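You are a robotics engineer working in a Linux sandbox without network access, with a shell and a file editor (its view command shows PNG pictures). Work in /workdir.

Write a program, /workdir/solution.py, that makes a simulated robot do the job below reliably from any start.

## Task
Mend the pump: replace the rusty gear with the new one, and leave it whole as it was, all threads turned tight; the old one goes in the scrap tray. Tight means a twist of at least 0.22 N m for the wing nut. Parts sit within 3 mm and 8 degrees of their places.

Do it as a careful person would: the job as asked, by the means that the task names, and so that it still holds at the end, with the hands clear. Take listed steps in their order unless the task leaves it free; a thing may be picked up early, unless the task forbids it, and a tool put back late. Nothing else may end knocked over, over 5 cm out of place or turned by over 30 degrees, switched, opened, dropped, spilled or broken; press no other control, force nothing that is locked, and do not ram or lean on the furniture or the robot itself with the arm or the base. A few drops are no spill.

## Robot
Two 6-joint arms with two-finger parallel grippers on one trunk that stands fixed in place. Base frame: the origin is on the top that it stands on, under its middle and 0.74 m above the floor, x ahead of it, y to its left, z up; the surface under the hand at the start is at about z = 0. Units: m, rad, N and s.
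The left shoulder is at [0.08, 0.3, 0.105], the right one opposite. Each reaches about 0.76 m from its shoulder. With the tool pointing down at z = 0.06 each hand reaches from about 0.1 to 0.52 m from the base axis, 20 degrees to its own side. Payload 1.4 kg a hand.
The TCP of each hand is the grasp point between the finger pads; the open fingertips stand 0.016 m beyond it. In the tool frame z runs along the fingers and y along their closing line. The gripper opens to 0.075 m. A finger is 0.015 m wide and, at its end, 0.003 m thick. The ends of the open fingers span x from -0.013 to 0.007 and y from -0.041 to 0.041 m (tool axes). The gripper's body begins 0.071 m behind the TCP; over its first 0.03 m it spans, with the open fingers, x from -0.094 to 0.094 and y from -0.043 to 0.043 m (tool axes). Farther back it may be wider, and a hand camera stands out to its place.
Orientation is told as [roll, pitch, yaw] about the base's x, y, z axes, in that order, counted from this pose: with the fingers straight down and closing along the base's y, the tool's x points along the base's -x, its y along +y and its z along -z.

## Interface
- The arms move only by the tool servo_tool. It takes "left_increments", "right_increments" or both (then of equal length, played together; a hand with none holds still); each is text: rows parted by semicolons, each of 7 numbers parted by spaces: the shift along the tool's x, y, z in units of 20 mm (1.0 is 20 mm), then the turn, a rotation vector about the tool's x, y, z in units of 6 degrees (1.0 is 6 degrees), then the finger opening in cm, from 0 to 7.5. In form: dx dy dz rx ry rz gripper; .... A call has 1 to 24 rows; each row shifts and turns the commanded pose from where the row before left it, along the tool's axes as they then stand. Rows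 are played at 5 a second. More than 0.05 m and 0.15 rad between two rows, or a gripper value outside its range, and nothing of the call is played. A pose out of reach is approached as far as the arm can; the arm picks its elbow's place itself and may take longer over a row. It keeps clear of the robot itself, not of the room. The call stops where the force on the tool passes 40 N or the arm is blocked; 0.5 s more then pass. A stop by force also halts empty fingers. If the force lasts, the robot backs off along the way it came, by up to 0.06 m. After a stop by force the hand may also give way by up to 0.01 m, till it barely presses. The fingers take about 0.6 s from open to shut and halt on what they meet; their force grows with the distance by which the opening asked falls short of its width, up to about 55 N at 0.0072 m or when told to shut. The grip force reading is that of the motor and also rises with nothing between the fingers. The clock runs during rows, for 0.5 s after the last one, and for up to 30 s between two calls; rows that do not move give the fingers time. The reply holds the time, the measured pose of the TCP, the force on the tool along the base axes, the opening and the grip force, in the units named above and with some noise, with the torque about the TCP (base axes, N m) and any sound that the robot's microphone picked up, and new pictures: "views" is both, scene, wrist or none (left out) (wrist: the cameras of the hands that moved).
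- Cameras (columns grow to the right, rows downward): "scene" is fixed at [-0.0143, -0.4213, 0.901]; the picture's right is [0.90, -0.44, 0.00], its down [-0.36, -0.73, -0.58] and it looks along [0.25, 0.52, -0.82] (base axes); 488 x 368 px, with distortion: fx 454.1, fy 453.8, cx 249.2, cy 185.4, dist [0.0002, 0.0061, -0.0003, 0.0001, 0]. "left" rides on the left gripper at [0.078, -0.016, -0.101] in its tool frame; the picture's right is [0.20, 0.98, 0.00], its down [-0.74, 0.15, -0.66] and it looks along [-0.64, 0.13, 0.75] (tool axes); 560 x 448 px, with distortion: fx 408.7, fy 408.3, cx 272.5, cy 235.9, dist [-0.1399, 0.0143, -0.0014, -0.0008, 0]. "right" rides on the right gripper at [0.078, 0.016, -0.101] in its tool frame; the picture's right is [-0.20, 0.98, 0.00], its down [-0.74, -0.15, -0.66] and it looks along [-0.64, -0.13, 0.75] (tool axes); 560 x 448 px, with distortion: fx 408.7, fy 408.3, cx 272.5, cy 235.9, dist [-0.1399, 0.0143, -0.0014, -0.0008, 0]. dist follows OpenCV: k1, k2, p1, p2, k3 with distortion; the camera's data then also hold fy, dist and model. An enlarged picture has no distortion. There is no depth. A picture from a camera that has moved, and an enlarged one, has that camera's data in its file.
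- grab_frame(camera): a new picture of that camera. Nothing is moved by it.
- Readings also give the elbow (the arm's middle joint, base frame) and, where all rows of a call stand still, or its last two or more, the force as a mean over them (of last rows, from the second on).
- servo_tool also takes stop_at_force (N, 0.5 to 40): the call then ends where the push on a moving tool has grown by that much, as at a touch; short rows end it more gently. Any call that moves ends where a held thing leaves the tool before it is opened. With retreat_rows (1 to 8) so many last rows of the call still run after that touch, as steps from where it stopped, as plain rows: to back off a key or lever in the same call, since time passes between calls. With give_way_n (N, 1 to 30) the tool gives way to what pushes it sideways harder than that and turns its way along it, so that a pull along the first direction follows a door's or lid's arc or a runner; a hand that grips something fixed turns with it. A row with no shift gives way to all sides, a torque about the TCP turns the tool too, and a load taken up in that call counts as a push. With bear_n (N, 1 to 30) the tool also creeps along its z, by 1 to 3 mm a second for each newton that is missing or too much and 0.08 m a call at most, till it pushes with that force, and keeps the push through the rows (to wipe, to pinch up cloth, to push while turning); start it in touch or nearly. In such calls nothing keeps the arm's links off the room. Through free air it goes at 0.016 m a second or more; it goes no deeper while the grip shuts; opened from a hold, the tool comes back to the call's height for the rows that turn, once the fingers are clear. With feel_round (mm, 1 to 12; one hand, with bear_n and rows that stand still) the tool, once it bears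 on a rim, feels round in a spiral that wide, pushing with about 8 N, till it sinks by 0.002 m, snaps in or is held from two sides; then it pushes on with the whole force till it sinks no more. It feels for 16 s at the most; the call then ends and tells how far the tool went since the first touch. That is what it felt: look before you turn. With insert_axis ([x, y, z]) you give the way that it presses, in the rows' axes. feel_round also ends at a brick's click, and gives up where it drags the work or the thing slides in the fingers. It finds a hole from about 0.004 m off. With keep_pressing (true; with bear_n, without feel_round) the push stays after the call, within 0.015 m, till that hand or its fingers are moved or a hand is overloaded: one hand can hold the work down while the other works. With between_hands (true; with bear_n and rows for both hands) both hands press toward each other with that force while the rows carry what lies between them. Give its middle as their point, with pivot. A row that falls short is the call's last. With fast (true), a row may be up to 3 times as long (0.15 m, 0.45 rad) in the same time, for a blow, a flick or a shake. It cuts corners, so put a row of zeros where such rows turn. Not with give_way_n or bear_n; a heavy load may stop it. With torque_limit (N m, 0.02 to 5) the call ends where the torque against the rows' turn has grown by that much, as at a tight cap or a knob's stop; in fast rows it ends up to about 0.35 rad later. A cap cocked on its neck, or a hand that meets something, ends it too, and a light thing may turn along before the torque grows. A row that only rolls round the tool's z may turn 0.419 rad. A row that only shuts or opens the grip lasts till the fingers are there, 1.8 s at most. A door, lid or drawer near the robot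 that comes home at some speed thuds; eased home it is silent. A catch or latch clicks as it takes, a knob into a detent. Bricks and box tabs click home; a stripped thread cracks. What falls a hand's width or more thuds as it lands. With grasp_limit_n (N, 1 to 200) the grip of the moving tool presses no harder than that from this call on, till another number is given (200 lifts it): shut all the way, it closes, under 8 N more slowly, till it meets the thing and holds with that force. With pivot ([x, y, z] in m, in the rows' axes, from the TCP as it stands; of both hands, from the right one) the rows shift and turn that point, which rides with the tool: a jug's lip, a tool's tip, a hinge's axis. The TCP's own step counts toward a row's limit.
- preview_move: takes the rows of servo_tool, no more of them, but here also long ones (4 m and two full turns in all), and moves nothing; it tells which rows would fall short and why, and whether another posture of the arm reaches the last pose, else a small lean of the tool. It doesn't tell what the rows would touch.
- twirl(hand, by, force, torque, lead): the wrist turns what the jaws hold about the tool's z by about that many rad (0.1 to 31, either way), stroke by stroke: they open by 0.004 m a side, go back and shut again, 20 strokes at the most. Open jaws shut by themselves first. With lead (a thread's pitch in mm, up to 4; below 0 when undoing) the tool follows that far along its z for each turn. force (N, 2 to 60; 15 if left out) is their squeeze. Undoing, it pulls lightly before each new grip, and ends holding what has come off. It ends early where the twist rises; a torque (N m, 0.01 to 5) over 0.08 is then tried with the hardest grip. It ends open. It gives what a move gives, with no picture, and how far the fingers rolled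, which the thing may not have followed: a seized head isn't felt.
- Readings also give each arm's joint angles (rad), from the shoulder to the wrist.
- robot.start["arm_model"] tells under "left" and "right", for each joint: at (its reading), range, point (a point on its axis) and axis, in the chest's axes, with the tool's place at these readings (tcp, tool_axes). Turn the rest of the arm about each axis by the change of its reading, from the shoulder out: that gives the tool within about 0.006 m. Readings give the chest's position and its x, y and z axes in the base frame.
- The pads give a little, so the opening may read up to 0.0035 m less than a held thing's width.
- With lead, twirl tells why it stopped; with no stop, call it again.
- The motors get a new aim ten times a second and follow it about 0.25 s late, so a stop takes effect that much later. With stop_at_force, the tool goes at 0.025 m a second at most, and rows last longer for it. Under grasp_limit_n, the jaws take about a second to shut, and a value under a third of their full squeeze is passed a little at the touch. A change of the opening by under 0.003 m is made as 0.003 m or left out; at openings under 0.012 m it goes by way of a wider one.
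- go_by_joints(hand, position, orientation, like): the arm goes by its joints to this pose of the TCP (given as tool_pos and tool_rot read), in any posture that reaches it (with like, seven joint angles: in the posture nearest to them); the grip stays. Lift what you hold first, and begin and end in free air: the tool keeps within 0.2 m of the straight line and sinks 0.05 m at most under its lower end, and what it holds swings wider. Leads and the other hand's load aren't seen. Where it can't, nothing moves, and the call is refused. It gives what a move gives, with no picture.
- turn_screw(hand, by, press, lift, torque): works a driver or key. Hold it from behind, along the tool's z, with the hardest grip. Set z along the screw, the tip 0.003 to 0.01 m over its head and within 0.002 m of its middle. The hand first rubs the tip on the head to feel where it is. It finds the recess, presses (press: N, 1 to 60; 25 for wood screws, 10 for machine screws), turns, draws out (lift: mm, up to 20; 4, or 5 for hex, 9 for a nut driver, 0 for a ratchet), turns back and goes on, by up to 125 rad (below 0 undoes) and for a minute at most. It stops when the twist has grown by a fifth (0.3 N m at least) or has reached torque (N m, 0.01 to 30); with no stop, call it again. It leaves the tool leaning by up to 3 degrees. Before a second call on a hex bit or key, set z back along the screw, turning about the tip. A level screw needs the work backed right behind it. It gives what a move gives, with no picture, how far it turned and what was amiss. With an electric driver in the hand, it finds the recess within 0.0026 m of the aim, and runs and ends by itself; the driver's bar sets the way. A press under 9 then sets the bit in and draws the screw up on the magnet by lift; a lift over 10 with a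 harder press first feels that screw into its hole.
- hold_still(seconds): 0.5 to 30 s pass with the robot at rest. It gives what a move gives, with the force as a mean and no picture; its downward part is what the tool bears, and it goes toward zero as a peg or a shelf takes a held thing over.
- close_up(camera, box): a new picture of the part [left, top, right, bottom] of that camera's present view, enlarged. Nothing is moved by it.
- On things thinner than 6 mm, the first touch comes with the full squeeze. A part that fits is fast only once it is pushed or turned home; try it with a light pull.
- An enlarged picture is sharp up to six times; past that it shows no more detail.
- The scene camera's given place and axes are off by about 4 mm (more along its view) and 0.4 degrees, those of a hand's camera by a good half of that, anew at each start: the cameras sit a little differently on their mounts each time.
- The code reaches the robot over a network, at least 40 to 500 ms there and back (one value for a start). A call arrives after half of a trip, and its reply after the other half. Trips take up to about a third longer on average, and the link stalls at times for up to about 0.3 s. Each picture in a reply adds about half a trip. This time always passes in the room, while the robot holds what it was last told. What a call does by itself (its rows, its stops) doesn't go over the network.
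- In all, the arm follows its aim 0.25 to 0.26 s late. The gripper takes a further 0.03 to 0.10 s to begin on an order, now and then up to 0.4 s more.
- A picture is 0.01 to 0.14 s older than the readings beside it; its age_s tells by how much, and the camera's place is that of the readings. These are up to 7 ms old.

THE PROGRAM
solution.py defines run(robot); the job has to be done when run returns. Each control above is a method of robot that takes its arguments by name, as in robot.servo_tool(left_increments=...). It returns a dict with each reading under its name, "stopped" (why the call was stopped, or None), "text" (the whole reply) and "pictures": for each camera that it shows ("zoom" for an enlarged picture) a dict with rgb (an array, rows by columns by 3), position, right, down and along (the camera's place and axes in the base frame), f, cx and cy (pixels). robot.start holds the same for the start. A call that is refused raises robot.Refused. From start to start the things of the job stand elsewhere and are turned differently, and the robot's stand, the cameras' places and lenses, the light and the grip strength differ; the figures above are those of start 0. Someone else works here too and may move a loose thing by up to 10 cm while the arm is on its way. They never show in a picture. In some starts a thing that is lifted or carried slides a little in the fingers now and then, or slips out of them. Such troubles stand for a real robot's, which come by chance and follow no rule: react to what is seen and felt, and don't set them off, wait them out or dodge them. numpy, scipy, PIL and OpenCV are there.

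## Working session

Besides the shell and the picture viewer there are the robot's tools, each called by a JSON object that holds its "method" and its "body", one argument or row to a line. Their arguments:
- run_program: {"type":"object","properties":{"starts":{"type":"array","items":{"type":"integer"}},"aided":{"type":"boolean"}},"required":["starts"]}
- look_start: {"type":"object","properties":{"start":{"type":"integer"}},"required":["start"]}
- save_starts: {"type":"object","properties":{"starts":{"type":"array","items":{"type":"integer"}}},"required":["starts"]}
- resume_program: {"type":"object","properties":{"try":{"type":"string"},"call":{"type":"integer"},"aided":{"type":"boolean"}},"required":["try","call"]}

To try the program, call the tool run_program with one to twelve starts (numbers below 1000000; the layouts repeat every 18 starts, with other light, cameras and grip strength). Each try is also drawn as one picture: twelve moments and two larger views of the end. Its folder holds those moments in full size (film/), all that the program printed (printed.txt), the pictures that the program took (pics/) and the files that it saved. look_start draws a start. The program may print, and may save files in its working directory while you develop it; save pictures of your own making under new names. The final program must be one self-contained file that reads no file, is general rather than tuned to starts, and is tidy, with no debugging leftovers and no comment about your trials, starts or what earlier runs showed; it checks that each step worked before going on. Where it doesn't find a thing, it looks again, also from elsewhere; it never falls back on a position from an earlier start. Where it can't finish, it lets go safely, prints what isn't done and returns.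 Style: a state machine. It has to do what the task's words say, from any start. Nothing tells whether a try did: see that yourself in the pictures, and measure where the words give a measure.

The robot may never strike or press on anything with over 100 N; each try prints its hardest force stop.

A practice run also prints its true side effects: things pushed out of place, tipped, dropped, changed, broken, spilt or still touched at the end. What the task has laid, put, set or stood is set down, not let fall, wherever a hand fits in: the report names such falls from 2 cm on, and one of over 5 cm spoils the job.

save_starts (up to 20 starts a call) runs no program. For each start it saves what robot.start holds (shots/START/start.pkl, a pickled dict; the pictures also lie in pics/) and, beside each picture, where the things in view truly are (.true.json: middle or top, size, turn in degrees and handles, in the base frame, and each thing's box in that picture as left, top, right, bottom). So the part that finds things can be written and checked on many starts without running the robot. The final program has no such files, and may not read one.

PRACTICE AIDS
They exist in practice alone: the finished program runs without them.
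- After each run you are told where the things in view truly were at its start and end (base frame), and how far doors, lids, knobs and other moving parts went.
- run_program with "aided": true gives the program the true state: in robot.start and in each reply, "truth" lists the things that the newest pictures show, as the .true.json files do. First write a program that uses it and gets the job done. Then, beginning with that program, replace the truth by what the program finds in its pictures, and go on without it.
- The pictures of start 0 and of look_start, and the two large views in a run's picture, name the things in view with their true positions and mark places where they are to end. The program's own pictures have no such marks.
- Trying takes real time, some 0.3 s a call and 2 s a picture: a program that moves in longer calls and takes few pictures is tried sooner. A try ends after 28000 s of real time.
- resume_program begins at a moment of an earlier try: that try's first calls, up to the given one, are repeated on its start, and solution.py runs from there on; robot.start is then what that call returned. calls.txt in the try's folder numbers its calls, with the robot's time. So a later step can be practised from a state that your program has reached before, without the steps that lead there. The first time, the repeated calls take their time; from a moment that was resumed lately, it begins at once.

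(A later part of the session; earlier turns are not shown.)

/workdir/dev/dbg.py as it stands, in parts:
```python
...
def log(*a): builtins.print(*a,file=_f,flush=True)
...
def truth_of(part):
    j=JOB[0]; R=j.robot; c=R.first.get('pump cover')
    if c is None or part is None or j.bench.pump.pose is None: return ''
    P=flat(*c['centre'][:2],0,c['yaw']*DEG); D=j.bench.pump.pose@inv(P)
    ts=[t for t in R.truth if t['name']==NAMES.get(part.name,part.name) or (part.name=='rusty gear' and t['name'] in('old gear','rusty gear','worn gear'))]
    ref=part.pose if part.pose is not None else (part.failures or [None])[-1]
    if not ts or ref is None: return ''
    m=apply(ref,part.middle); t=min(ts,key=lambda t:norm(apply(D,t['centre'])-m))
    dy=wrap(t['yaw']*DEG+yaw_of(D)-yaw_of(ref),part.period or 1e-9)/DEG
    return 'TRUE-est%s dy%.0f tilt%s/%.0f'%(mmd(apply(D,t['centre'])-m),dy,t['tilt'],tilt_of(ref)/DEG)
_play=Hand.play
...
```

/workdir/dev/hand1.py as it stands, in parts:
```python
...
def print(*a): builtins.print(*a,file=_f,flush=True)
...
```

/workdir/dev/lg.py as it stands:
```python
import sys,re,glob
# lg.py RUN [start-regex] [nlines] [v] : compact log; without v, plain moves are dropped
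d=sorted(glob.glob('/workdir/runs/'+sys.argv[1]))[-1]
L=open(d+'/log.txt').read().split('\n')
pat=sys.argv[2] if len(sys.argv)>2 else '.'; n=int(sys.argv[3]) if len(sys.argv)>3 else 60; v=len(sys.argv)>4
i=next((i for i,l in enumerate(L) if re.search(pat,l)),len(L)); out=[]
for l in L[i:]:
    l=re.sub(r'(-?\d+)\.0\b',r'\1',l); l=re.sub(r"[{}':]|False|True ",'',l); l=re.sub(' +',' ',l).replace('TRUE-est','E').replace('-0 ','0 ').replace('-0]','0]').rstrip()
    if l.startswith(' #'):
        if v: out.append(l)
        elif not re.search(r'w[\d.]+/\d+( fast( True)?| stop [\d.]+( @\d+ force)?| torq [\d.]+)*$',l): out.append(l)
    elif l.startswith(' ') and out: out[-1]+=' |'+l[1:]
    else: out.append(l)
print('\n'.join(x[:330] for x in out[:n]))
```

View /workdir/runs/023_start203/film.png

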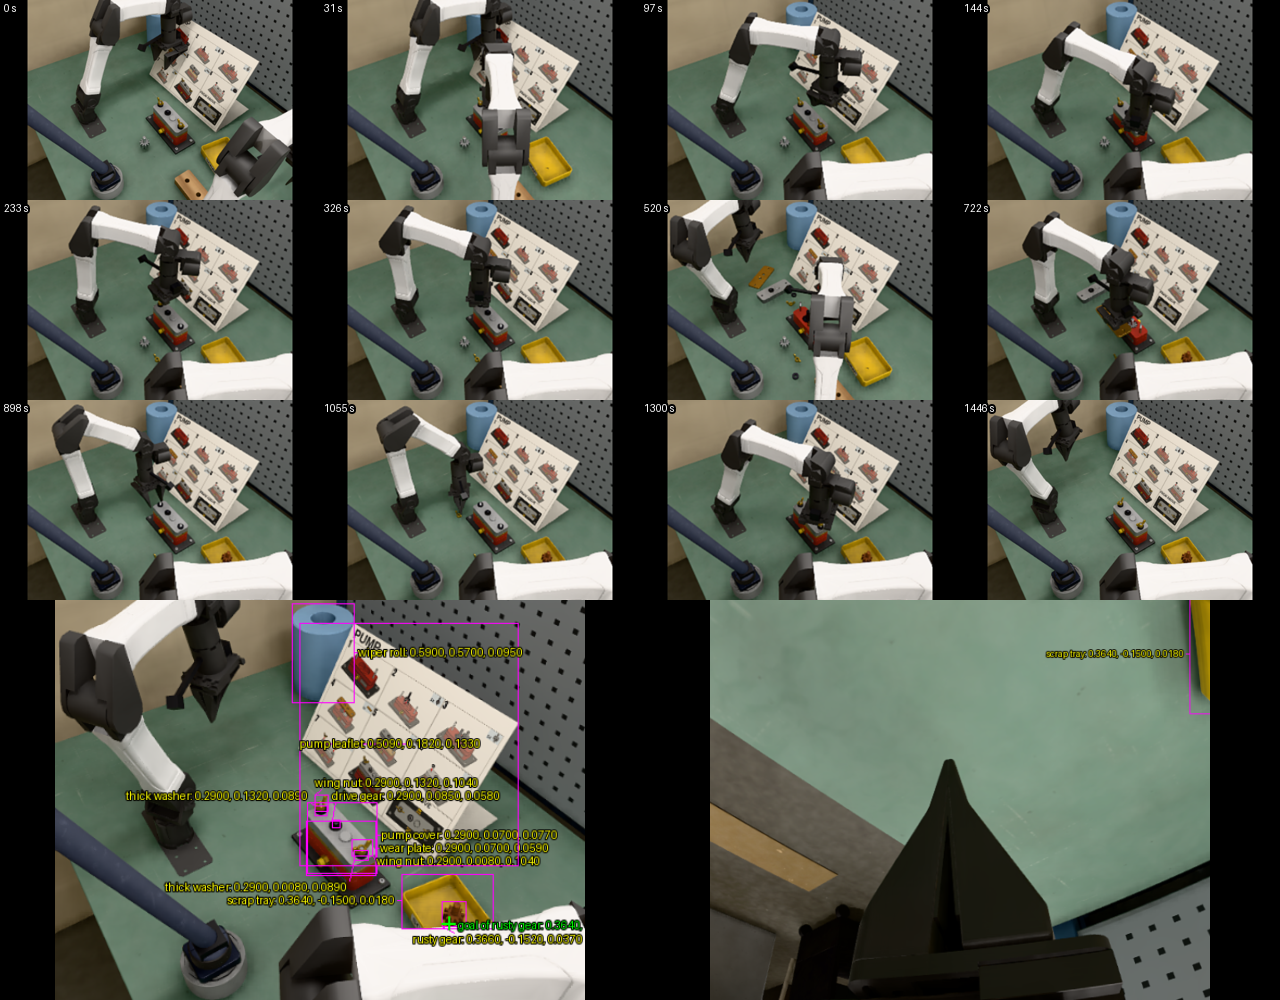

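```bash
cd /workdir; for s in 198 199 200 201 202 203 204 205 206 207 209 211; do echo -n "$s: "; grep -B2 "^RELEASE wing nut tight" runs/023_start$s/log.txt | grep -o "Tz[-0-9.]*" | tr '\n' ' '; grep -c "leant\|robot's body\|out of reach\|other arm" runs/023_start$s/log.txt; done; n=$(grep -m1 -n "does not go down" runs/023_start200/log.txt | cut -d: -f1); sed -n "$((n-42)),$((n+22))p" runs/023_start200/log.txt | sed 's/TRUE-est/E/; s/\.0\b//g' | cut -c1-260
```

```text
198: Tz0.40 Tz0.46 Tz0.39 Tz0.44 0
199: Tz0.44 Tz0.48 Tz0.42 Tz0.46 0
200: Tz0.42 Tz0.50 Tz0.42 Tz0.44 0
201: Tz0.43 Tz0.42 Tz0.42 Tz0.47 0
202: Tz0.40 Tz0.45 Tz0.38 Tz0.52 0
203: Tz0.38 Tz0.44 Tz0.35 Tz0.47 0
204: Tz0.40 Tz0.43 Tz0.41 Tz0.46 0
205: Tz0.42 Tz0.45 Tz0.40 Tz0.43 0
206: Tz0.42 Tz0.43 Tz0.40 Tz0.47 0
207: Tz0.42 Tz0.48 Tz0.41 Tz0.44 0
209: Tz0.38 Tz0.45 Tz0.36 Tz0.45 0
211: Tz0.41 Tz0.48 Tz0.42 Tz0.47 1
RELEASE washer pump 
 #338 l t862 n1 [341.5 276.7 102.4] y-4.7 t0 lag[-0.1 -0.2 0] F[-2.1 1.4 -1.1] Tz0.01 w20.8/15  
 #339 l t864 n2 [342.1 276.6 102.5] y-4.7 t0 lag[0.5 -0.3 0.1] F[-2.3 0.3 0.1] Tz0.01 w39.8/40  
 #340 l t865 n4 [342.1 277 125.7] y-4.6 t0.1 lag[0.6 0.1 -1.7] F[0.1 -0.2 -1.5] Tz0.03 w39.8/40  
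    sight True 0.57/527 [0.3 -0.5 -0.3 0 -0.1 0]
    onpump washer 0.69/131 [0.3 -0.1 -0.8 -0 0 1.8]
CHOOSE washer pump 
APPROACH washer pump 
 #341 l t871 n21 [149.7 101.4 100.7] y-65.4 t0.4 lag[0.4 0.2 -1.3] F[-0.9 2.6 -0.1] Tz-0.03 w39.8/40  
    spot washer 0.45/214 [-0.1 0.1 0 0 -0 0.8]
 #342 l t874 n4 [160.3 78.8 46.4] y-65.1 t0.2 lag[1.1 -0.6 -1.4] F[0.4 -0.3 2] Tz-0.01 w39.8/40  
    spot washer 0.39/208 [0.8 -0 0 0 -0 1.7]
TAKE washer pump 
 #343 l t877 n13 [161.6 79.7 17] y-64.8 t0.2 lag[1.5 0.4 -0.8] F[0.1 0.5 0.1] Tz0.02 w39.8/40 {'stop': 8} 
 #344 l t878 n1 [159.6 79 16.7] y-65.4 t0.2 lag[-0.4 -0.3 -1.1] F[1.9 -1.9 -0.7] Tz-0.02 w39.8/40  
    spot washer 0.38/200 [-0.8 -0.5 0 -0 0 3.9]
 #346 l t880 n1 [159.7 78.5 17.4] y-65.2 t0.3 lag[0.5 -0.3 -0.4] F[2.1 -2.8 -0.3] Tz-0.04 w39.8/40  
 #347 l t881 n2 [160 79 17.5] y-65.2 t0.3 lag[0.8 0.2 -0.3] F[-1.3 1.8 0.3] Tz0.00 w20.4/15  
LIFT washer pump 
 #348 l t884 n7 [159.4 78.1 40.9] y-65.1 t0.3 lag[0.1 -0.5 -1.6] F[0.6 -0.3 -1.6] Tz-0.04 w20.4/15  
    inhand 0.73/79 0.73/80 [0.1 -0.1 0.3 0 0 -0] 
CARRY washer pump 
 #349 l t889 n20 [341.7 153 130.7] y-9.2 t0.7 lag[0 0.1 0.9] F[-3.3 1.2 -0.7] Tz0.01 w20.4/15  
INSERT washer pump 
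    sight True 0.58/584 [0.3 -0.9 -0.5 0.1 -0.1 -0.1]
    inhand 0.81/81 0.81/82 [-0.2 0 0.4 0 -0 -0] 
 #350 l t890 n1 [341.1 152.4 128] y-9.7 t0.4 lag[-0.3 -0.7 0.8] F[-0.4 -0.1 -0.1] Tz0.04 w20.4/15  
 #351 l t891 n1 [341.4 153.3 127.4] y-9.7 t0.3 lag[-0.1 0.2 0.2] F[0 -1 0.9] Tz0.05 w20.4/15  
    sight True 0.57/591 [-0.2 0.2 -0.1 0.1 0 -0]
    inhand 0.79/79 0.79/82 [-0.2 0.1 0.2 0 -0 -0] 
 #353 l t894 n12 [340.1 154.3 118.9] y-9.7 t0.2 lag[-1.2 1.1 0.6] F[-0.7 -0.6 -0.9] Tz0.02 w20.4/15 {'stop': 6} @5 force
 #354 l t895 n9 [340.1 154.4 118.8] y-9.7 t0.2 lag[-1.1 1.2 0.6] F[-1.3 0.2 0.4] Tz0.02 w20.4/15 {'stop': 10} @3 force
 #355 l t913 n2 [340.3 155.5 118.4] y-9.2 t1.1 lag[1.9 2.6 0.5] F[-1.3 -0.7 3.5] Tz0.07 w20.4/15 {'bear': 10, 'feel': 5}  the left tool went since the first touch: [-0.0003, 0.0005, 0.0001]
 #356 l t914 n9 [339.3 155 118.8] y-9.2 t1.4 lag[1 2.1 0.3] F[-2.6 1 -0.6] Tz0.04 w20.4/15 {'stop': 6} @3 force
 #357 l t915 n9 [339 154.8 118.8] y-9.2 t1.5 lag[0.7 1.9 0.3] F[-3 1.3 -1.5] Tz0.03 w20.4/15 {'stop': 10} @4 force
 #358 l t933 n2 [337.8 149.3 118.3] y-10.4 t1.6 lag[1.9 2.6 0.5] F[3.1 0.4 11.2] Tz0.00 w20.4/15 {'bear': 10, 'feel': 5}  the left tool went since the first touch: [-0.0007, -0.0034, 0]
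 #359 l t934 n9 [336.3 151.5 118.9] y-10.3 t1.8 lag[0.5 4.8 0.8] F[-3.6 2.1 -1] Tz-0.02 w20.4/15 {'stop': 6} @3 force
 #360 l t935 n9 [336.3 151.6 119] y-10.3 t1.8 lag[0.5 5 0.8] F[-2.9 0.8 -0.3] Tz-0.02 w20.4/15 {'stop': 10} @3 force
 #361 l t953 n2 [335.2 145.4 118.1] y-11.1 t3.8 lag[1.9 2.6 0.5] F[-1.1 2.6 4.6] Tz-0.03 w20.4/15 {'bear': 10, 'feel': 5}  the left tool went since the first touch: [-0.0007, -0.0046, -0.0001]
 #362 l t954 n10 [334 148.2 119.1] y-11 t4 lag[0.8 5.4 1.4] F[-2.7 1.6 -1.1] Tz-0.01 w20.4/15 {'stop': 6} @3 force
 #363 l t955 n10 [334.6 148.5 119] y-10.9 t3.8 lag[1.3 5.5 1.6] F[-1.7 0.7 -0.7] Tz-0.01 w20.4/15 {'stop': 10} @3 force
 #364 l t972 n2 [334 142.7 117.4] y-11.7 t5.8 lag[1.9 2.6 0.5] F[2.2 -0.7 14.3] Tz-0.07 w20.4/15 {'bear': 10, 'feel': 5}  the left tool went since the first touch: [-0.0002, -0.0045, -0.0005]
WEIGH washer pump  it does not go down to its seat
RECOVER washer pump 
 #365 l t974 n2 [334.2 142.1 117.9] y-11.7 t5.7 lag[2.1 2 -2] F[-2.9 2 3.7] Tz-0.08 w20.4/15 {'stop': 10} 
CARRY washer pump 
 #366 l t977 n13 [349.2 146.4 124.3] y-8.7 t3 lag[7.8 -6.6 -6.1] F[2.7 -1.8 1.4] Tz0.03 w20.4/15  
INSERT washer pump 
    sight True 0.53/604 [0.1 -0.1 -0.5 0.2 -0.1 0]
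    inhand 0.75/79 0.75/82 [-0 0 -0 -0 -0.2 -0] 
 #367 l t979 n1 [342.8 151.4 126.4] y-9.6 t0.7 lag[1.5 -1.5 -1.1] F[4.1 -0.8 1] Tz0.01 w20.4/15  
 #368 l t980 n1 [340.6 152.7 127.8] y-9.6 t0.2 lag[-0.8 -0.2 0.4] F[-2.2 0.1 -1.9] Tz0.00 w20.4/15  
 #369 l t980 n1 [341 153 127.7] y-9.7 t0.1 lag[-0.3 0.1 0.3] F[-1 0.7 -0.9] Tz-0.01 w20.4/15  
    sight True 0.55/606 [0.8 0.7 -0.2 0 -0.1 0.2]
    inhand 0.79/79 0.79/81 [-0.1 0 0 -0 -0.2 -0] 
 #371 l t982 n1 [341.4 153 127.5] y-9.7 t0.1 lag[0.1 0.2 0] F[1.8 -0.3 0.3] Tz-0.02 w20.4/15  
 #372 l t986 n13 [341.9 152 102.5] y-9.8 t0.1 lag[0.7 -0.7 7.1] F[-2.1 2.7 -1.3] Tz0.02 w20.4/15 {'stop': 6} @13 force
 #373 l t987 n1 [342.2 152.3 104.2] y-9.8 t0.1 lag[0.9 -0.5 6.7] F[-4 1.2 -0.9] Tz0.02 w20.4/15 {'stop': 10} 
RELEASE washer pump 
 #374 l t988 n1 [341.8 152.4 109.4] y-9.8 t0.2 lag[0.6 -0.3 5.2] F[-1.5 0.5 -1.9] Tz0.01 w20.4/15  
 #375 l t989 n2 [342.7 152.3 110.1] y-9.7 t0.2 lag[1.6 -0.4 5.8] F[-0.5 0.8 -1.3] Tz0.02 w40.4/40  
 #376 l t990 n4 [341.3 153.8 134.3] y-9.7 t0.2 lag[0.2 1.1 5] F[0.3 -0.6 -2.2] Tz0.02 w40.4/40  
    sight True 0.59/531 [0.1 -0.8 -0.7 0 -0 -0.1]
    onpump washer 0.73/133 [0.8 -0.2 0.1 0 0.1 31.6]
CHOOSE washer pump 
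```

```bash
cd /workdir; cat > tmp/ins.py <<'E'
import re,glob,collections
C=collections.defaultdict(collections.Counter)
for f in sorted(glob.glob('/workdir/runs/02[0-3]*/log.txt')+glob.glob('/workdir/runs/01[89]*/log.txt')):
    cur=None
    for l in open(f):
        if l[:1].isupper():
            if cur: C[cur[0]][(cur[1],cur[2],l.split()[0])]+=1
            cur=[' '.join(l.split()[1:3]).replace(' pump',''),0,0] if l.startswith('INSERT') else None
        elif cur:
            cur[1]+="'feel'" in l; cur[2]+=' n23 ' in l
for k,v in C.items(): print(k,dict(v))
E
python3 tmp/ins.py; n=$(grep -m1 -n "does not go down" runs/023_start211/log.txt | cut -d: -f1); sed -n "$((n-22)),$((n+1))p" runs/023_start211/log.txt | sed 's/TRUE-est/E/; s/\.0\b//g' | cut -c1-200; grep "leant\|robot's body\|out of reach\|other arm" runs/023_start211/log.txt | cut -c1-300
```

```text
new gear {(3, 4, 'WEIGH'): 1, (1, 1, 'RELEASE'): 1, (0, 0, 'RELEASE'): 32}
wear plate {(0, 0, 'RELEASE'): 33}
cover {(0, 0, 'RELEASE'): 31, (4, 0, 'WEIGH'): 1}
washer {(0, 0, 'RELEASE'): 60, (4, 0, 'WEIGH'): 2, (1, 0, 'RELEASE'): 2}
wing nut {(0, 0, 'START_THREAD'): 58}
 #325 r t745 n1 [283 11.1 127.8] y90.4 t3.2 lag[-1.1 -0.2 0.4] F[0.5 -0.8 0.3] Tz-0.02 w20.9/15  
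 #326 r t746 n1 [283.8 11 125.7] y90.2 t3.2 lag[-0.3 -0.3 -1.7] F[2 2.5 0.8] Tz0.00 w20.9/15  
 #327 r t747 n1 [285.5 11.9 127.8] y90.3 t3.2 lag[1.4 0.6 0.4] F[-2.1 -3.7 -1.9] Tz0.04 w20.9/15  
 #328 r t748 n1 [285.2 11.6 128.1] y90.2 t3.2 lag[1.1 0.4 0.7] F[-1.4 -1.9 -1] Tz0.01 w20.9/15  
    sight True 0.52/674 [0.3 -0.5 -0.3 0.1 0 -0]
    inhand 0.77/79 0.77/78 [-0.1 -0.1 0.2 -0 0.1 0] 
 #330 r t749 n1 [284 10.6 126.1] y90.2 t3 lag[-0 -0.6 -1.6] F[1.2 2 0.6] Tz-0.03 w20.9/15  
 #331 r t750 n1 [284.6 10.7 127.4] y90.2 t3 lag[0.6 -0.4 -0.3] F[-0.5 -1.6 -1.5] Tz0.00 w20.9/15  
 #332 r t750 n1 [284 11.9 128.4] y90.5 t3.2 lag[-0 0.8 0.8] F[-0.2 0.5 -0.6] Tz0.00 w20.9/15  
 #333 r t751 n1 [283 10.1 127.2] y90.3 t2.9 lag[-1 -1 -0.4] F[2.4 4.9 1.9] Tz-0.01 w20.9/15  
 #334 r t753 n13 [282.3 9.6 118.8] y90.3 t3.1 lag[-1.7 -1.6 2.9] F[-0.3 -0.9 -0.4] Tz0.03 w20.9/15 {'stop': 6} @6 force
 #335 r t754 n8 [282.3 9.7 119.1] y90.4 t3 lag[-1.7 -1.5 2.9] F[-1.6 -2.9 -1.4] Tz0.00 w20.9/15 {'stop': 10} @3 force
 #336 r t771 n2 [281 10.8 117.4] y89.7 t0.7 lag[-4.8 2.4 2.9] F[-2.7 -4.7 10.3] Tz-0.04 w20.9/15 {'bear': 10, 'feel': 5}  the right tool went since the first touch: [-0.0019, 0.0006, 0.0003]
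 #337 r t772 n7 [280.4 7.2 119] y89.9 t1.5 lag[-5.7 -0.9 2.4] F[-2.7 -3.6 0] Tz0.03 w20.9/15 {'stop': 6} @3 force
 #338 r t774 n8 [279.9 5.7 119.5] y89.9 t1 lag[-6.1 -2.3 2.3] F[-2.4 -4 -1] Tz0.01 w20.9/15 {'stop': 10} @3 force
 #339 r t791 n2 [279.4 8.1 117.9] y89.9 t4 lag[-4.8 2.4 2.9] F[-2.7 -4.1 9.3] Tz-0.02 w20.9/15 {'bear': 10, 'feel': 5}  the right tool went since the first touch: [-0.0008, 0.0011, 0.0002]
 #340 r t792 n8 [279.2 5.9 119.2] y89.9 t4.4 lag[-5 0.7 2.4] F[-2.1 -3.2 -0.7] Tz-0.02 w20.9/15 {'stop': 6} @2 force
 #341 r t793 n9 [279.2 5.1 120.5] y89.6 t3.3 lag[-5.1 0.4 2.2] F[-1.9 -3.4 -1] Tz0.00 w20.9/15 {'stop': 10} @3 force
 #342 r t810 n2 [277.6 8.1 117.7] y90.4 t5.3 lag[-4.8 2.4 2.9] F[-2.2 -3.4 9.1] Tz0.01 w20.9/15 {'bear': 10, 'feel': 5}  the right tool went since the first touch: [-0.0009, 0.0009, 0]
 #343 r t811 n8 [277.9 5 119.4] y90.4 t6.1 lag[-4.3 -0 2.2] F[-1.8 -3.3 -1] Tz0.02 w20.9/15 {'stop': 6} @2 force
 #344 r t812 n9 [278.5 2.7 119.5] y90.2 t4.7 lag[-3.6 -2 1.6] F[-1.1 -3.7 -1.2] Tz0.03 w20.9/15 {'stop': 10} @4 force
 #345 r t816 n2 [278.1 -0.1 103.1] y90.2 t5.7 lag[-4.8 2.4 2.9] F[-0.1 -0.4 1] Tz0.01 w20.9/15 {'bear': 10, 'feel': 5} @2 it sank and bears again, or is held from two sides the right tool went since t
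WEIGH washer pump  it does not go down to its seat
RECOVER washer pump 
 #511 l t1201 n2 [283.2 10.0 112.0] y-30.1 t2.9 lag[1.5 0.8 0.2] F[0.1 1.6 -1.3] Tz0.02 w47.8/48   left hand out of reach, approached as far as the arm can: row 1 (row 1: the arm can't take that pose from this posture; short by 0.0 m and 0.052 rad)
```

```bash
cd /workdir; python3 dev/lg.py 023_start203 'WEIGH wing nut' 75 v | cut -c1-200
```

```text
WEIGH wing nut pump the wing nut is not where it was
RECOVER wing nut pump
 #367 l t873 n2 [277.6 234.6 101] y-36.7 t0.1 lag[-2.7 -0.5 -1.4] F[-0.9 -0.8 -0.3] Tz0.03 w47.9/48
 #368 l t874 n4 [278.7 234.4 124.3] y-36.7 t0.1 lag[-1.6 -0.7 -3.1] F[-1.6 1.4 -2] Tz0.00 w47.9/48
CHOOSE wing nut pump
SEARCH wing nut pump
 #369 l t877 n7 [252 235.9 173.2] y-18.6 t4.9 lag[-1.1 -0.3 -3.1] F[-0.4 0.1 -1.5] Tz-0.06 w0/0 |sight 0.63/644 [0 -1.2 1.6 -0.4 -0.2 -0.2]
 #370 l t880 n10 [259.4 203.8 175.5] y41.6 t4.6 lag[-1.5 0.8 -1.9] F[0 -0.3 -0.3] Tz0.01 w0/0 |sight 0.63/307 [0.3 -1 0.1 -0.3 0 0]
 #371 l t884 n19 [277.4 259.7 175.6] y-78.1 t4.6 lag[-2 0.1 -2.2] F[0.9 1.1 1.2] Tz0.03 w0/0 |sight 0.57/625 [0 -0.9 0.8 -0.4 -0.4 0.1] |seek wing nut [301.2 176.6 0] y21.4 t0 T0 1.8s
CHOOSE wing nut pump
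APPROACH wing nut table
 #373 l t895 n32 [299.6 155.2 109] y90.9 t0.7 lag[-2.1 1.4 -0.7] F[-1.8 -0.2 -0.7] Tz0.02 w50/50 |spot wing nut 0.66/35 [0 -0.3 0 0 0 -1.3]
 #374 l t898 n11 [299.5 177.7 54.2] y90.4 t9.5 lag[-1.7 -0.3 -0.7] F[-0.1 -0.1 1.7] Tz0.00 w50/50 |spot wing nut 0.69/123 [-0.1 -0.1 0 0 0 1.3]
TAKE wing nut table
 #375 l t899 n1 [299.8 178.1 53.9] y90.7 t9.9 lag[-1.2 0.1 -1] F[0.5 -0.6 -0.1] Tz0.01 w50/50
 #376 l t900 n1 [301.3 177.7 55] y91.3 t10.3 lag[0.3 -0.2 0] F[2.6 0.1 -0.3] Tz-0.01 w50/50
 #377 l t903 n13 [301.8 177.7 25.6] y91.6 t10.3 lag[0.8 -0.2 0.7] F[-0.5 0 0.9] Tz0.00 w50/50 stop 8 |spot wing nut 0.67/73 [0 -1.3 0 0 0 -0.6]
 #379 l t904 n1 [301 176 24.9] y91.2 t10.3 lag[-0.1 -0.6 0] F[-0.6 0.4 0.6] Tz-0.02 w50/50
 #380 l t905 n5 [301 175.7 20.9] y91.2 t10.5 lag[-0.1 -0.9 0.9] F[0.8 2.3 2.2] Tz-0.04 w50/50 stop 4 @4 force
 #381 l t907 n3 [300.9 175.7 20.9] y91.1 t10.5 lag[-0.2 -0.9 0.9] F[0.4 1.8 1.1] Tz-0.06 w50/50 stop 8 @3 force
 #382 l t907 n1 [300.8 175.7 20.6] y91.2 t10.5 lag[-0.3 -0.9 2.6] F[1.1 3.2 5.8] Tz-0.08 w50/50
 #383 l t908 n2 [298.1 175.6 20] y90.9 t10.6 lag[-3 -1 2] F[-1.2 3.4 5.6] Tz-0.09 w30.2/30
WEIGH wing nut table the fingers missed it
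RECOVER wing nut table
 #384 l t910 n2 [299.7 175.6 21] y90.8 t10.7 lag[-1.4 -1 2.9] F[-0.1 1 0.3] Tz-0.01 w50/50
 #385 l t912 n4 [302 175.4 44.2] y90.8 t10.5 lag[0.9 -1.2 -0.5] F[0 0.1 -1] Tz-0.02 w50/50
CHOOSE wing nut table
SEARCH wing nut table
 #387 l t918 n25 [258.6 197.5 175.3] y-26.8 t5.3 lag[0.8 0.1 -1] F[0.3 0.1 -1.1] Tz-0.02 w0/0 |sight 0.64/606 [0 -0.1 1.1 -0.1 0 0]
 #388 l t921 n10 [263.2 162.3 179] y32.5 t4.2 lag[1 1.1 0.9] F[1.5 -0.5 0.2] Tz-0.02 w0/0 |sight 0.64/493 [-0.6 -0.6 0.3 -0.1 0.1 -0.2]
 #389 l t926 n19 [290.3 216.6 177.9] y-87 t4.1 lag[0 1.4 -0.2] F[-2.8 0.8 -2.2] Tz0.05 w0/0 |sight 0.60/576 [-0.1 -1.1 0.8 -0.2 -0.1 -0.1] |onpump wing nut 0.00/0 [0 0 0 0 0 0] |onpump wing nut 0.04/1
CHOOSE wing nut table
APPROACH wing nut table
 #391 l t938 n31 [297.4 167.7 110.7] y73.7 t0 lag[-0.2 0.7 1.1] F[-0.5 1.2 0.8] Tz-0.03 w49.7/50 |spot wing nut 0.65/125 [-0.4 -0.9 0 0 0 0.9]
 #392 l t940 n6 [304.5 188.8 55.9] y74.9 t4.8 lag[0.6 0.1 0.8] F[-1.8 0.7 1] Tz-0.01 w49.7/50 |spot wing nut 0.68/155 [0.2 0.2 0 0 0 -0.8]
TAKE wing nut table
 #393 l t943 n12 [303.8 188.1 26.6] y74.2 t5.2 lag[-0.3 -0.8 1.5] F[0.5 -0.6 1.6] Tz0.00 w49.7/50 stop 8
 #394 l t944 n1 [303.3 189.3 25.1] y73.9 t5.2 lag[-0.8 0.5 0] F[0.4 0 -0.1] Tz0.01 w49.7/50 |spot wing nut 0.62/73 [-0.2 -0.5 0 0 0 1.4]
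 #396 l t945 n1 [304 188.7 23.9] y74.9 t4.8 lag[0.1 0.3 -1.1] F[-0.7 0 -1] Tz-0.01 w49.7/50
 #397 l t946 n1 [304.1 188.3 24.8] y75.1 t4.8 lag[0.2 -0.1 -0.3] F[1.9 0 -1.1] Tz-0.04 w49.7/50
 #398 l t947 n5 [303.7 188.5 13.9] y75.1 t4.8 lag[-0.3 0.1 0.8] F[-0.4 -0.6 1] Tz-0.03 w49.7/50 stop 4
 #399 l t948 n1 [303.2 188.5 12.8] y75.1 t4.8 lag[-0.8 0.1 1.7] F[0.5 0.8 7.4] Tz-0.06 w49.7/50
 #400 l t949 n2 [301.1 188.7 12.4] y75.3 t5 lag[-2.9 0.2 1.4] F[-0.2 1 6.2] Tz-0.03 w31/30
WEIGH wing nut table the fingers missed it
RECOVER wing nut table
 #401 l t951 n2 [300.9 188.6 12.8] y75.2 t5 lag[-3.1 0.1 1.8] F[0.3 0.4 0.2] Tz0.02 w49.7/50
 #402 l t952 n5 [304.4 188.9 44.2] y75.3 t4.9 lag[0.4 0.4 -1.6] F[-0.9 0.8 -0.7] Tz0.01 w49.7/50
CHOOSE wing nut table
APPROACH wing nut table
 #404 l t960 n33 [310.7 210.8 109.3] y-104.1 t0.3 lag[0.9 0.2 -1.2] F[-0.3 0.2 -1.1] Tz0.02 w49.7/50 |spot wing nut 0.59/158 [-2.6 2.4 0 0 0 -15.1]
 #405 l t963 n9 [302.3 193.9 53.8] y-119.4 t24.4 lag[-0.9 0.3 -0.4] F[0.9 -0.7 1.1] Tz-0.02 w49.7/50 |spot wing nut 0.58/120 [0 1.9 0 0 0 -3.1]
TAKE wing nut table
 #406 l t964 n1 [304.4 195.6 53.5] y-123 t25.1 lag[1 0.2 -0.7] F[-2.9 -0.3 -0.3] Tz0.00 w49.7/50
 #407 l t967 n13 [303.3 196 25.2] y-122.9 t25.2 lag[-0.1 0.6 1] F[0.6 0.2 0.5] Tz-0.03 w49.7/50 stop 8 |spot wing nut 0.57/125 [0.7 1 0 0 0 -0.1]
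 #409 l t968 n1 [304.3 195.1 24.1] y-123 t25.3 lag[0.1 -1.4 -0.1] F[-1.6 0.4 -0.8] Tz0.01 w49.7/50
 #410 l t969 n1 [304.6 195.9 23.9] y-123.1 t25 lag[0.4 -0.6 -0.3] F[1.8 -1.4 0.7] Tz-0.01 w49.7/50
 #411 l t971 n5 [304.1 194.9 17.8] y-123.1 t25.3 lag[-0.1 -1.6 0] F[-0.7 0.1 -0.2] Tz-0.01 w49.7/50 stop 4 @5 force
 #412 l t972 n3 [304.2 194.7 17] y-123 t25.9 lag[0.1 -1.7 0.1] F[-2.4 0.6 0.4] Tz0.04 w49.7/50 stop 8 @3 force
 #413 l t973 n1 [304.2 195.8 16.1] y-122.9 t25.2 lag[0 -0.7 1.1] F[-0.8 2.5 3.7] Tz0.03 w49.7/50
 #414 l t974 n2 [304.4 196.7 16.2] y-122.7 t25.2 lag[0.2 0.2 1.2] F[-1.8 0.3 1.2] Tz0.01 w30.6/30
WEIGH wing nut table the fingers missed it
RECOVER wing nut table
 #415 l t975 n2 [303.7 196.4 15.9] y-122.7 t25 lag[-0.4 -0.1 1] F[2.1 2.7 3.1] Tz0.04 w49.7/50
 #416 l t977 n5 [304.7 196.9 45.4] y-122.6 t24.9 lag[0.6 0.4 -1.6] F[-0.2 -0.1 -2.2] Tz0.03 w49.7/50
CHOOSE wing nut table
SEARCH wing nut table
 #417 l t983 n23 [259.2 213.4 174.4] y-24 t5.1 lag[1.9 0.7 -1.9] F[0.1 0.2 -1.8] Tz0.01 w0/0 |sight 0.65/646 [0.1 0.1 0.7 -0.2 0 0.1]
 #418 l t986 n10 [263.6 179.1 177.5] y35.7 t4.9 lag[1.8 1 -0.3] F[-1 0.6 -0.5] Tz-0.01 w0/0 |sight 0.63/514 [-0.5 0.3 0 -0.4 -0.1 -0.1]
 #419 l t990 n19 [287.1 234.1 177.1] y-83.7 t5 lag[0.8 1.6 -0.9] F[0.1 0.9 -1.1] Tz0.05 w0/0 |sight 0.58/589 [0.1 -0.6 0.6 -0.2 -0.2 0.1] |onpump wing nut 0.00/0 [0 0 0 0 0 0] |onpump wing nut 0.00/0 
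CHOOSE wing nut table
SHOVE wing nut
 #421 l t1001 n27 [320.2 186 48.6] y89.7 t17.6 lag[-0.1 1.5 0.2] F[-1.8 -0.7 -0.8] Tz-0.01 w0/0 |sight 0.59/482 [-1.1 -0.1 1.8 -0.5 -0.2 -0.1]
 #422 l t1002 n1 [320.4 183.7 48.9] y90.4 t18 lag[-0.1 -0.4 0.1] F[1.1 -0.3 0.1] Tz-0.05 w0/0
 #423 l t1005 n12 [320.1 183.3 19.1] y90.4 t17.9 lag[-0.3 -0.8 0.5] F[-0.6 -0.4 1.2] Tz-0.01 w0/0 stop 6
 #425 l t1014 n37 [244.3 228.1 16.3] y90.7 t17.9 lag[1.7 -1.1 -2] F[2.2 -0.5 0.4] Tz0.02 w0/0 stop 9
```

```bash
cd /workdir; for s in 198 200 201 204 205 206; do echo == $s; n=$(grep -m1 -n "is not where it was" runs/023_start$s/log.txt | cut -d: -f1); sed -n "$((n-3)),$((n+40))p" runs/023_start$s/log.txt | grep -E "spot|seek|WEIGH|^ #.*" | awk 'NR<=4 || /seek/' | sed 's/\.0\b//g; s/lag.*//' | cut -c1-120; done; python3 dev/lg.py 023_start203 'WEIGH wear' 3 v | cut -c1-200;  grep -B9 "WEIGH wear" runs/023_start203/log.txt | cut -c1-150 | grep -v "^ #.* n1 "; grep "seek wear\|onpump wear" runs/023_start203/log.txt
```

```text
== 198
 #201 r t570 n23 [56.8 -172.3 151.8] y60.6 t0.6 
    spot new gear 0.02/244 [23.1 5.7 0 -0 0 -12.1]
WEIGH new gear pump  the new gear is not where it was
 #202 r t571 n2 [56.8 -172.4 151.8] y60.6 t0.6 
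    seek new gear [93.7 -34.7 5.5] y-59.7 t57 T57 18.9s
== 200
 #27 r t94 n22 [279.2 -43.1 113.9] y10.2 t0.2 
    spot new gear 0.21/192 [0.6 4.9 0 -0 -0 -12.1]
WEIGH new gear table  the new gear is not where it was
 #28 r t95 n2 [279.2 -43 113.9] y10.2 t0.2 
    seek new gear [273.6 -34.9 17] y68.4 t90 T90 5.1s
== 201
 #323 l t774 n19 [339 289.1 96.5] y-22.6 t0.4 
    spot wing nut 0.01/172 [0 -4.9 0 0 -0 12]
WEIGH wing nut pump  the wing nut is not where it was
 #324 l t776 n2 [338.9 289.1 96.4] y-22.6 t0.4 
    seek wing nut [437.7 233.5 -1.2] y159.1 t0 T0 2.4s
== 204
    spot wing nut 0.56/163 [-0 0.7 0 -0 0 -0.8]
 #342 l t820 n7 [333.1 223.2 49.8] y-34.6 t24.6 
    spot wing nut 0.02/117 [-3.7 -6.1 0 0 -0 -12]
WEIGH wing nut pump  the wing nut is not where it was
    seek wing nut [395 261 0] y145.7 t0 T0 2.2s
== 205
 #383 l t911 n21 [232.9 46.4 101.2] y-74.8 t1.1 
    spot wing nut 0.01/164 [-17.1 17.1 0 0 -0 -12]
WEIGH wing nut pump  the wing nut is not where it was
 #384 l t912 n2 [232.7 46.5 101.1] y-74.8 t1.1 
    seek wing nut [204.9 81.6 -0.4] y-79 t0 T0 2.0s
== 206
    spot cover 0.72/370 [1.2 0.7 0 0 -0 0.1]
 #270 l t622 n4 [140.2 44.1 50.2] y-72.3 t5.5 
    spot cover 0.04/326 [11 -3.3 0 0 -0 10.9]
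WEIGH cover pump  the cover is not where it was
    seek cover [96.5 74.1 0] y-70.8 t0 T0 6.0s
WEIGH wear plate pump it slipped out of the fingers
RECOVER wear plate pump
 #234 l t607 n2 [280 442.5 28.1] y32.3 t0.4 lag[-0.7 2.5 1.9] F[0.4 0.1 -0.7] Tz-0.03 w74.9/75
TAKE wear plate pump 
 #228 l t601 n13 [277.9 440.4 18.2] y32.5 t0.2 lag[0.3 -0.4 0.4] F[-0.5 0.8 0.5] Tz-0.03 w74.9/75 {'stop': 8.0} 
    spot wear plate 0.61/379 [1.2 -1.0 0.0 0.0 0.0 -0.2]
 #232 l t605 n2 [280.1 441.1 18.5] y32.5 t0.4 lag[1.3 1.3 0.7] F[3.4 1.0 0.5] Tz0.04 w55.8/49  
LIFT wear plate pump 
 #233 l t606 n9 [280.1 442.2 28.0] y32.3 t0.4 lag[-0.6 2.2 5.9] F[-1.0 0.2 -1.4] Tz0.06 w49.0/49  @3 the held thing left the tool
WEIGH wear plate pump  it slipped out of the fingers
--
 #242 l t632 n12 [281.5 436.6 18.0] y31.5 t0.1 lag[0.8 0.2 0.2] F[-0.3 0.0 0.4] Tz0.01 w74.9/75 {'stop': 8.0} 
    spot wear plate 0.61/379 [0.7 0.0 0.0 0.0 0.0 0.1]
 #244 l t634 n2 [281.7 436.2 17.9] y31.4 t0.1 lag[1.0 -0.2 0.1] F[-0.2 0.9 3.5] Tz0.03 w55.8/49  
LIFT wear plate pump 
 #245 l t637 n9 [284.9 437.0 46.7] y31.2 t0.3 lag[3.3 0.5 -0.2] F[0.4 0.3 -7.2] Tz0.01 w55.8/49  
    inhand 0.57/340 0.57/344 [0.2 0.1 2.7 0.2 0.5 0.1] 
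CARRY wear plate pump 
 #246 l t640 n32 [310.5 301.1 111.8] y-7.0 t1.0 lag[1.1 -0.1 3.1] F[-1.0 0.0 -1.0] Tz0.04 w49.0/49  @11 the held thing left the tool
WEIGH wear plate pump  it slipped out of the fingers
    onpump wear plate 0.56/297 [0.1 0.2 -0.0 -0.3 -0.0 -0.0]
    onpump wear plate 0.51/299 [0.0 -0.0 -0.1 -0.1 -0.1 -0.0]
    seek wear plate [277.5 438.7 0.0] y31.7 t0.0 T0 2.9s
    seek wear plate [326.7 218.8 0.0] y-17.9 t0.0 T0 3.5s
    onpump wear plate 0.55/302 [0.0 0.4 0.2 -0.3 -0.0 0.0]
```

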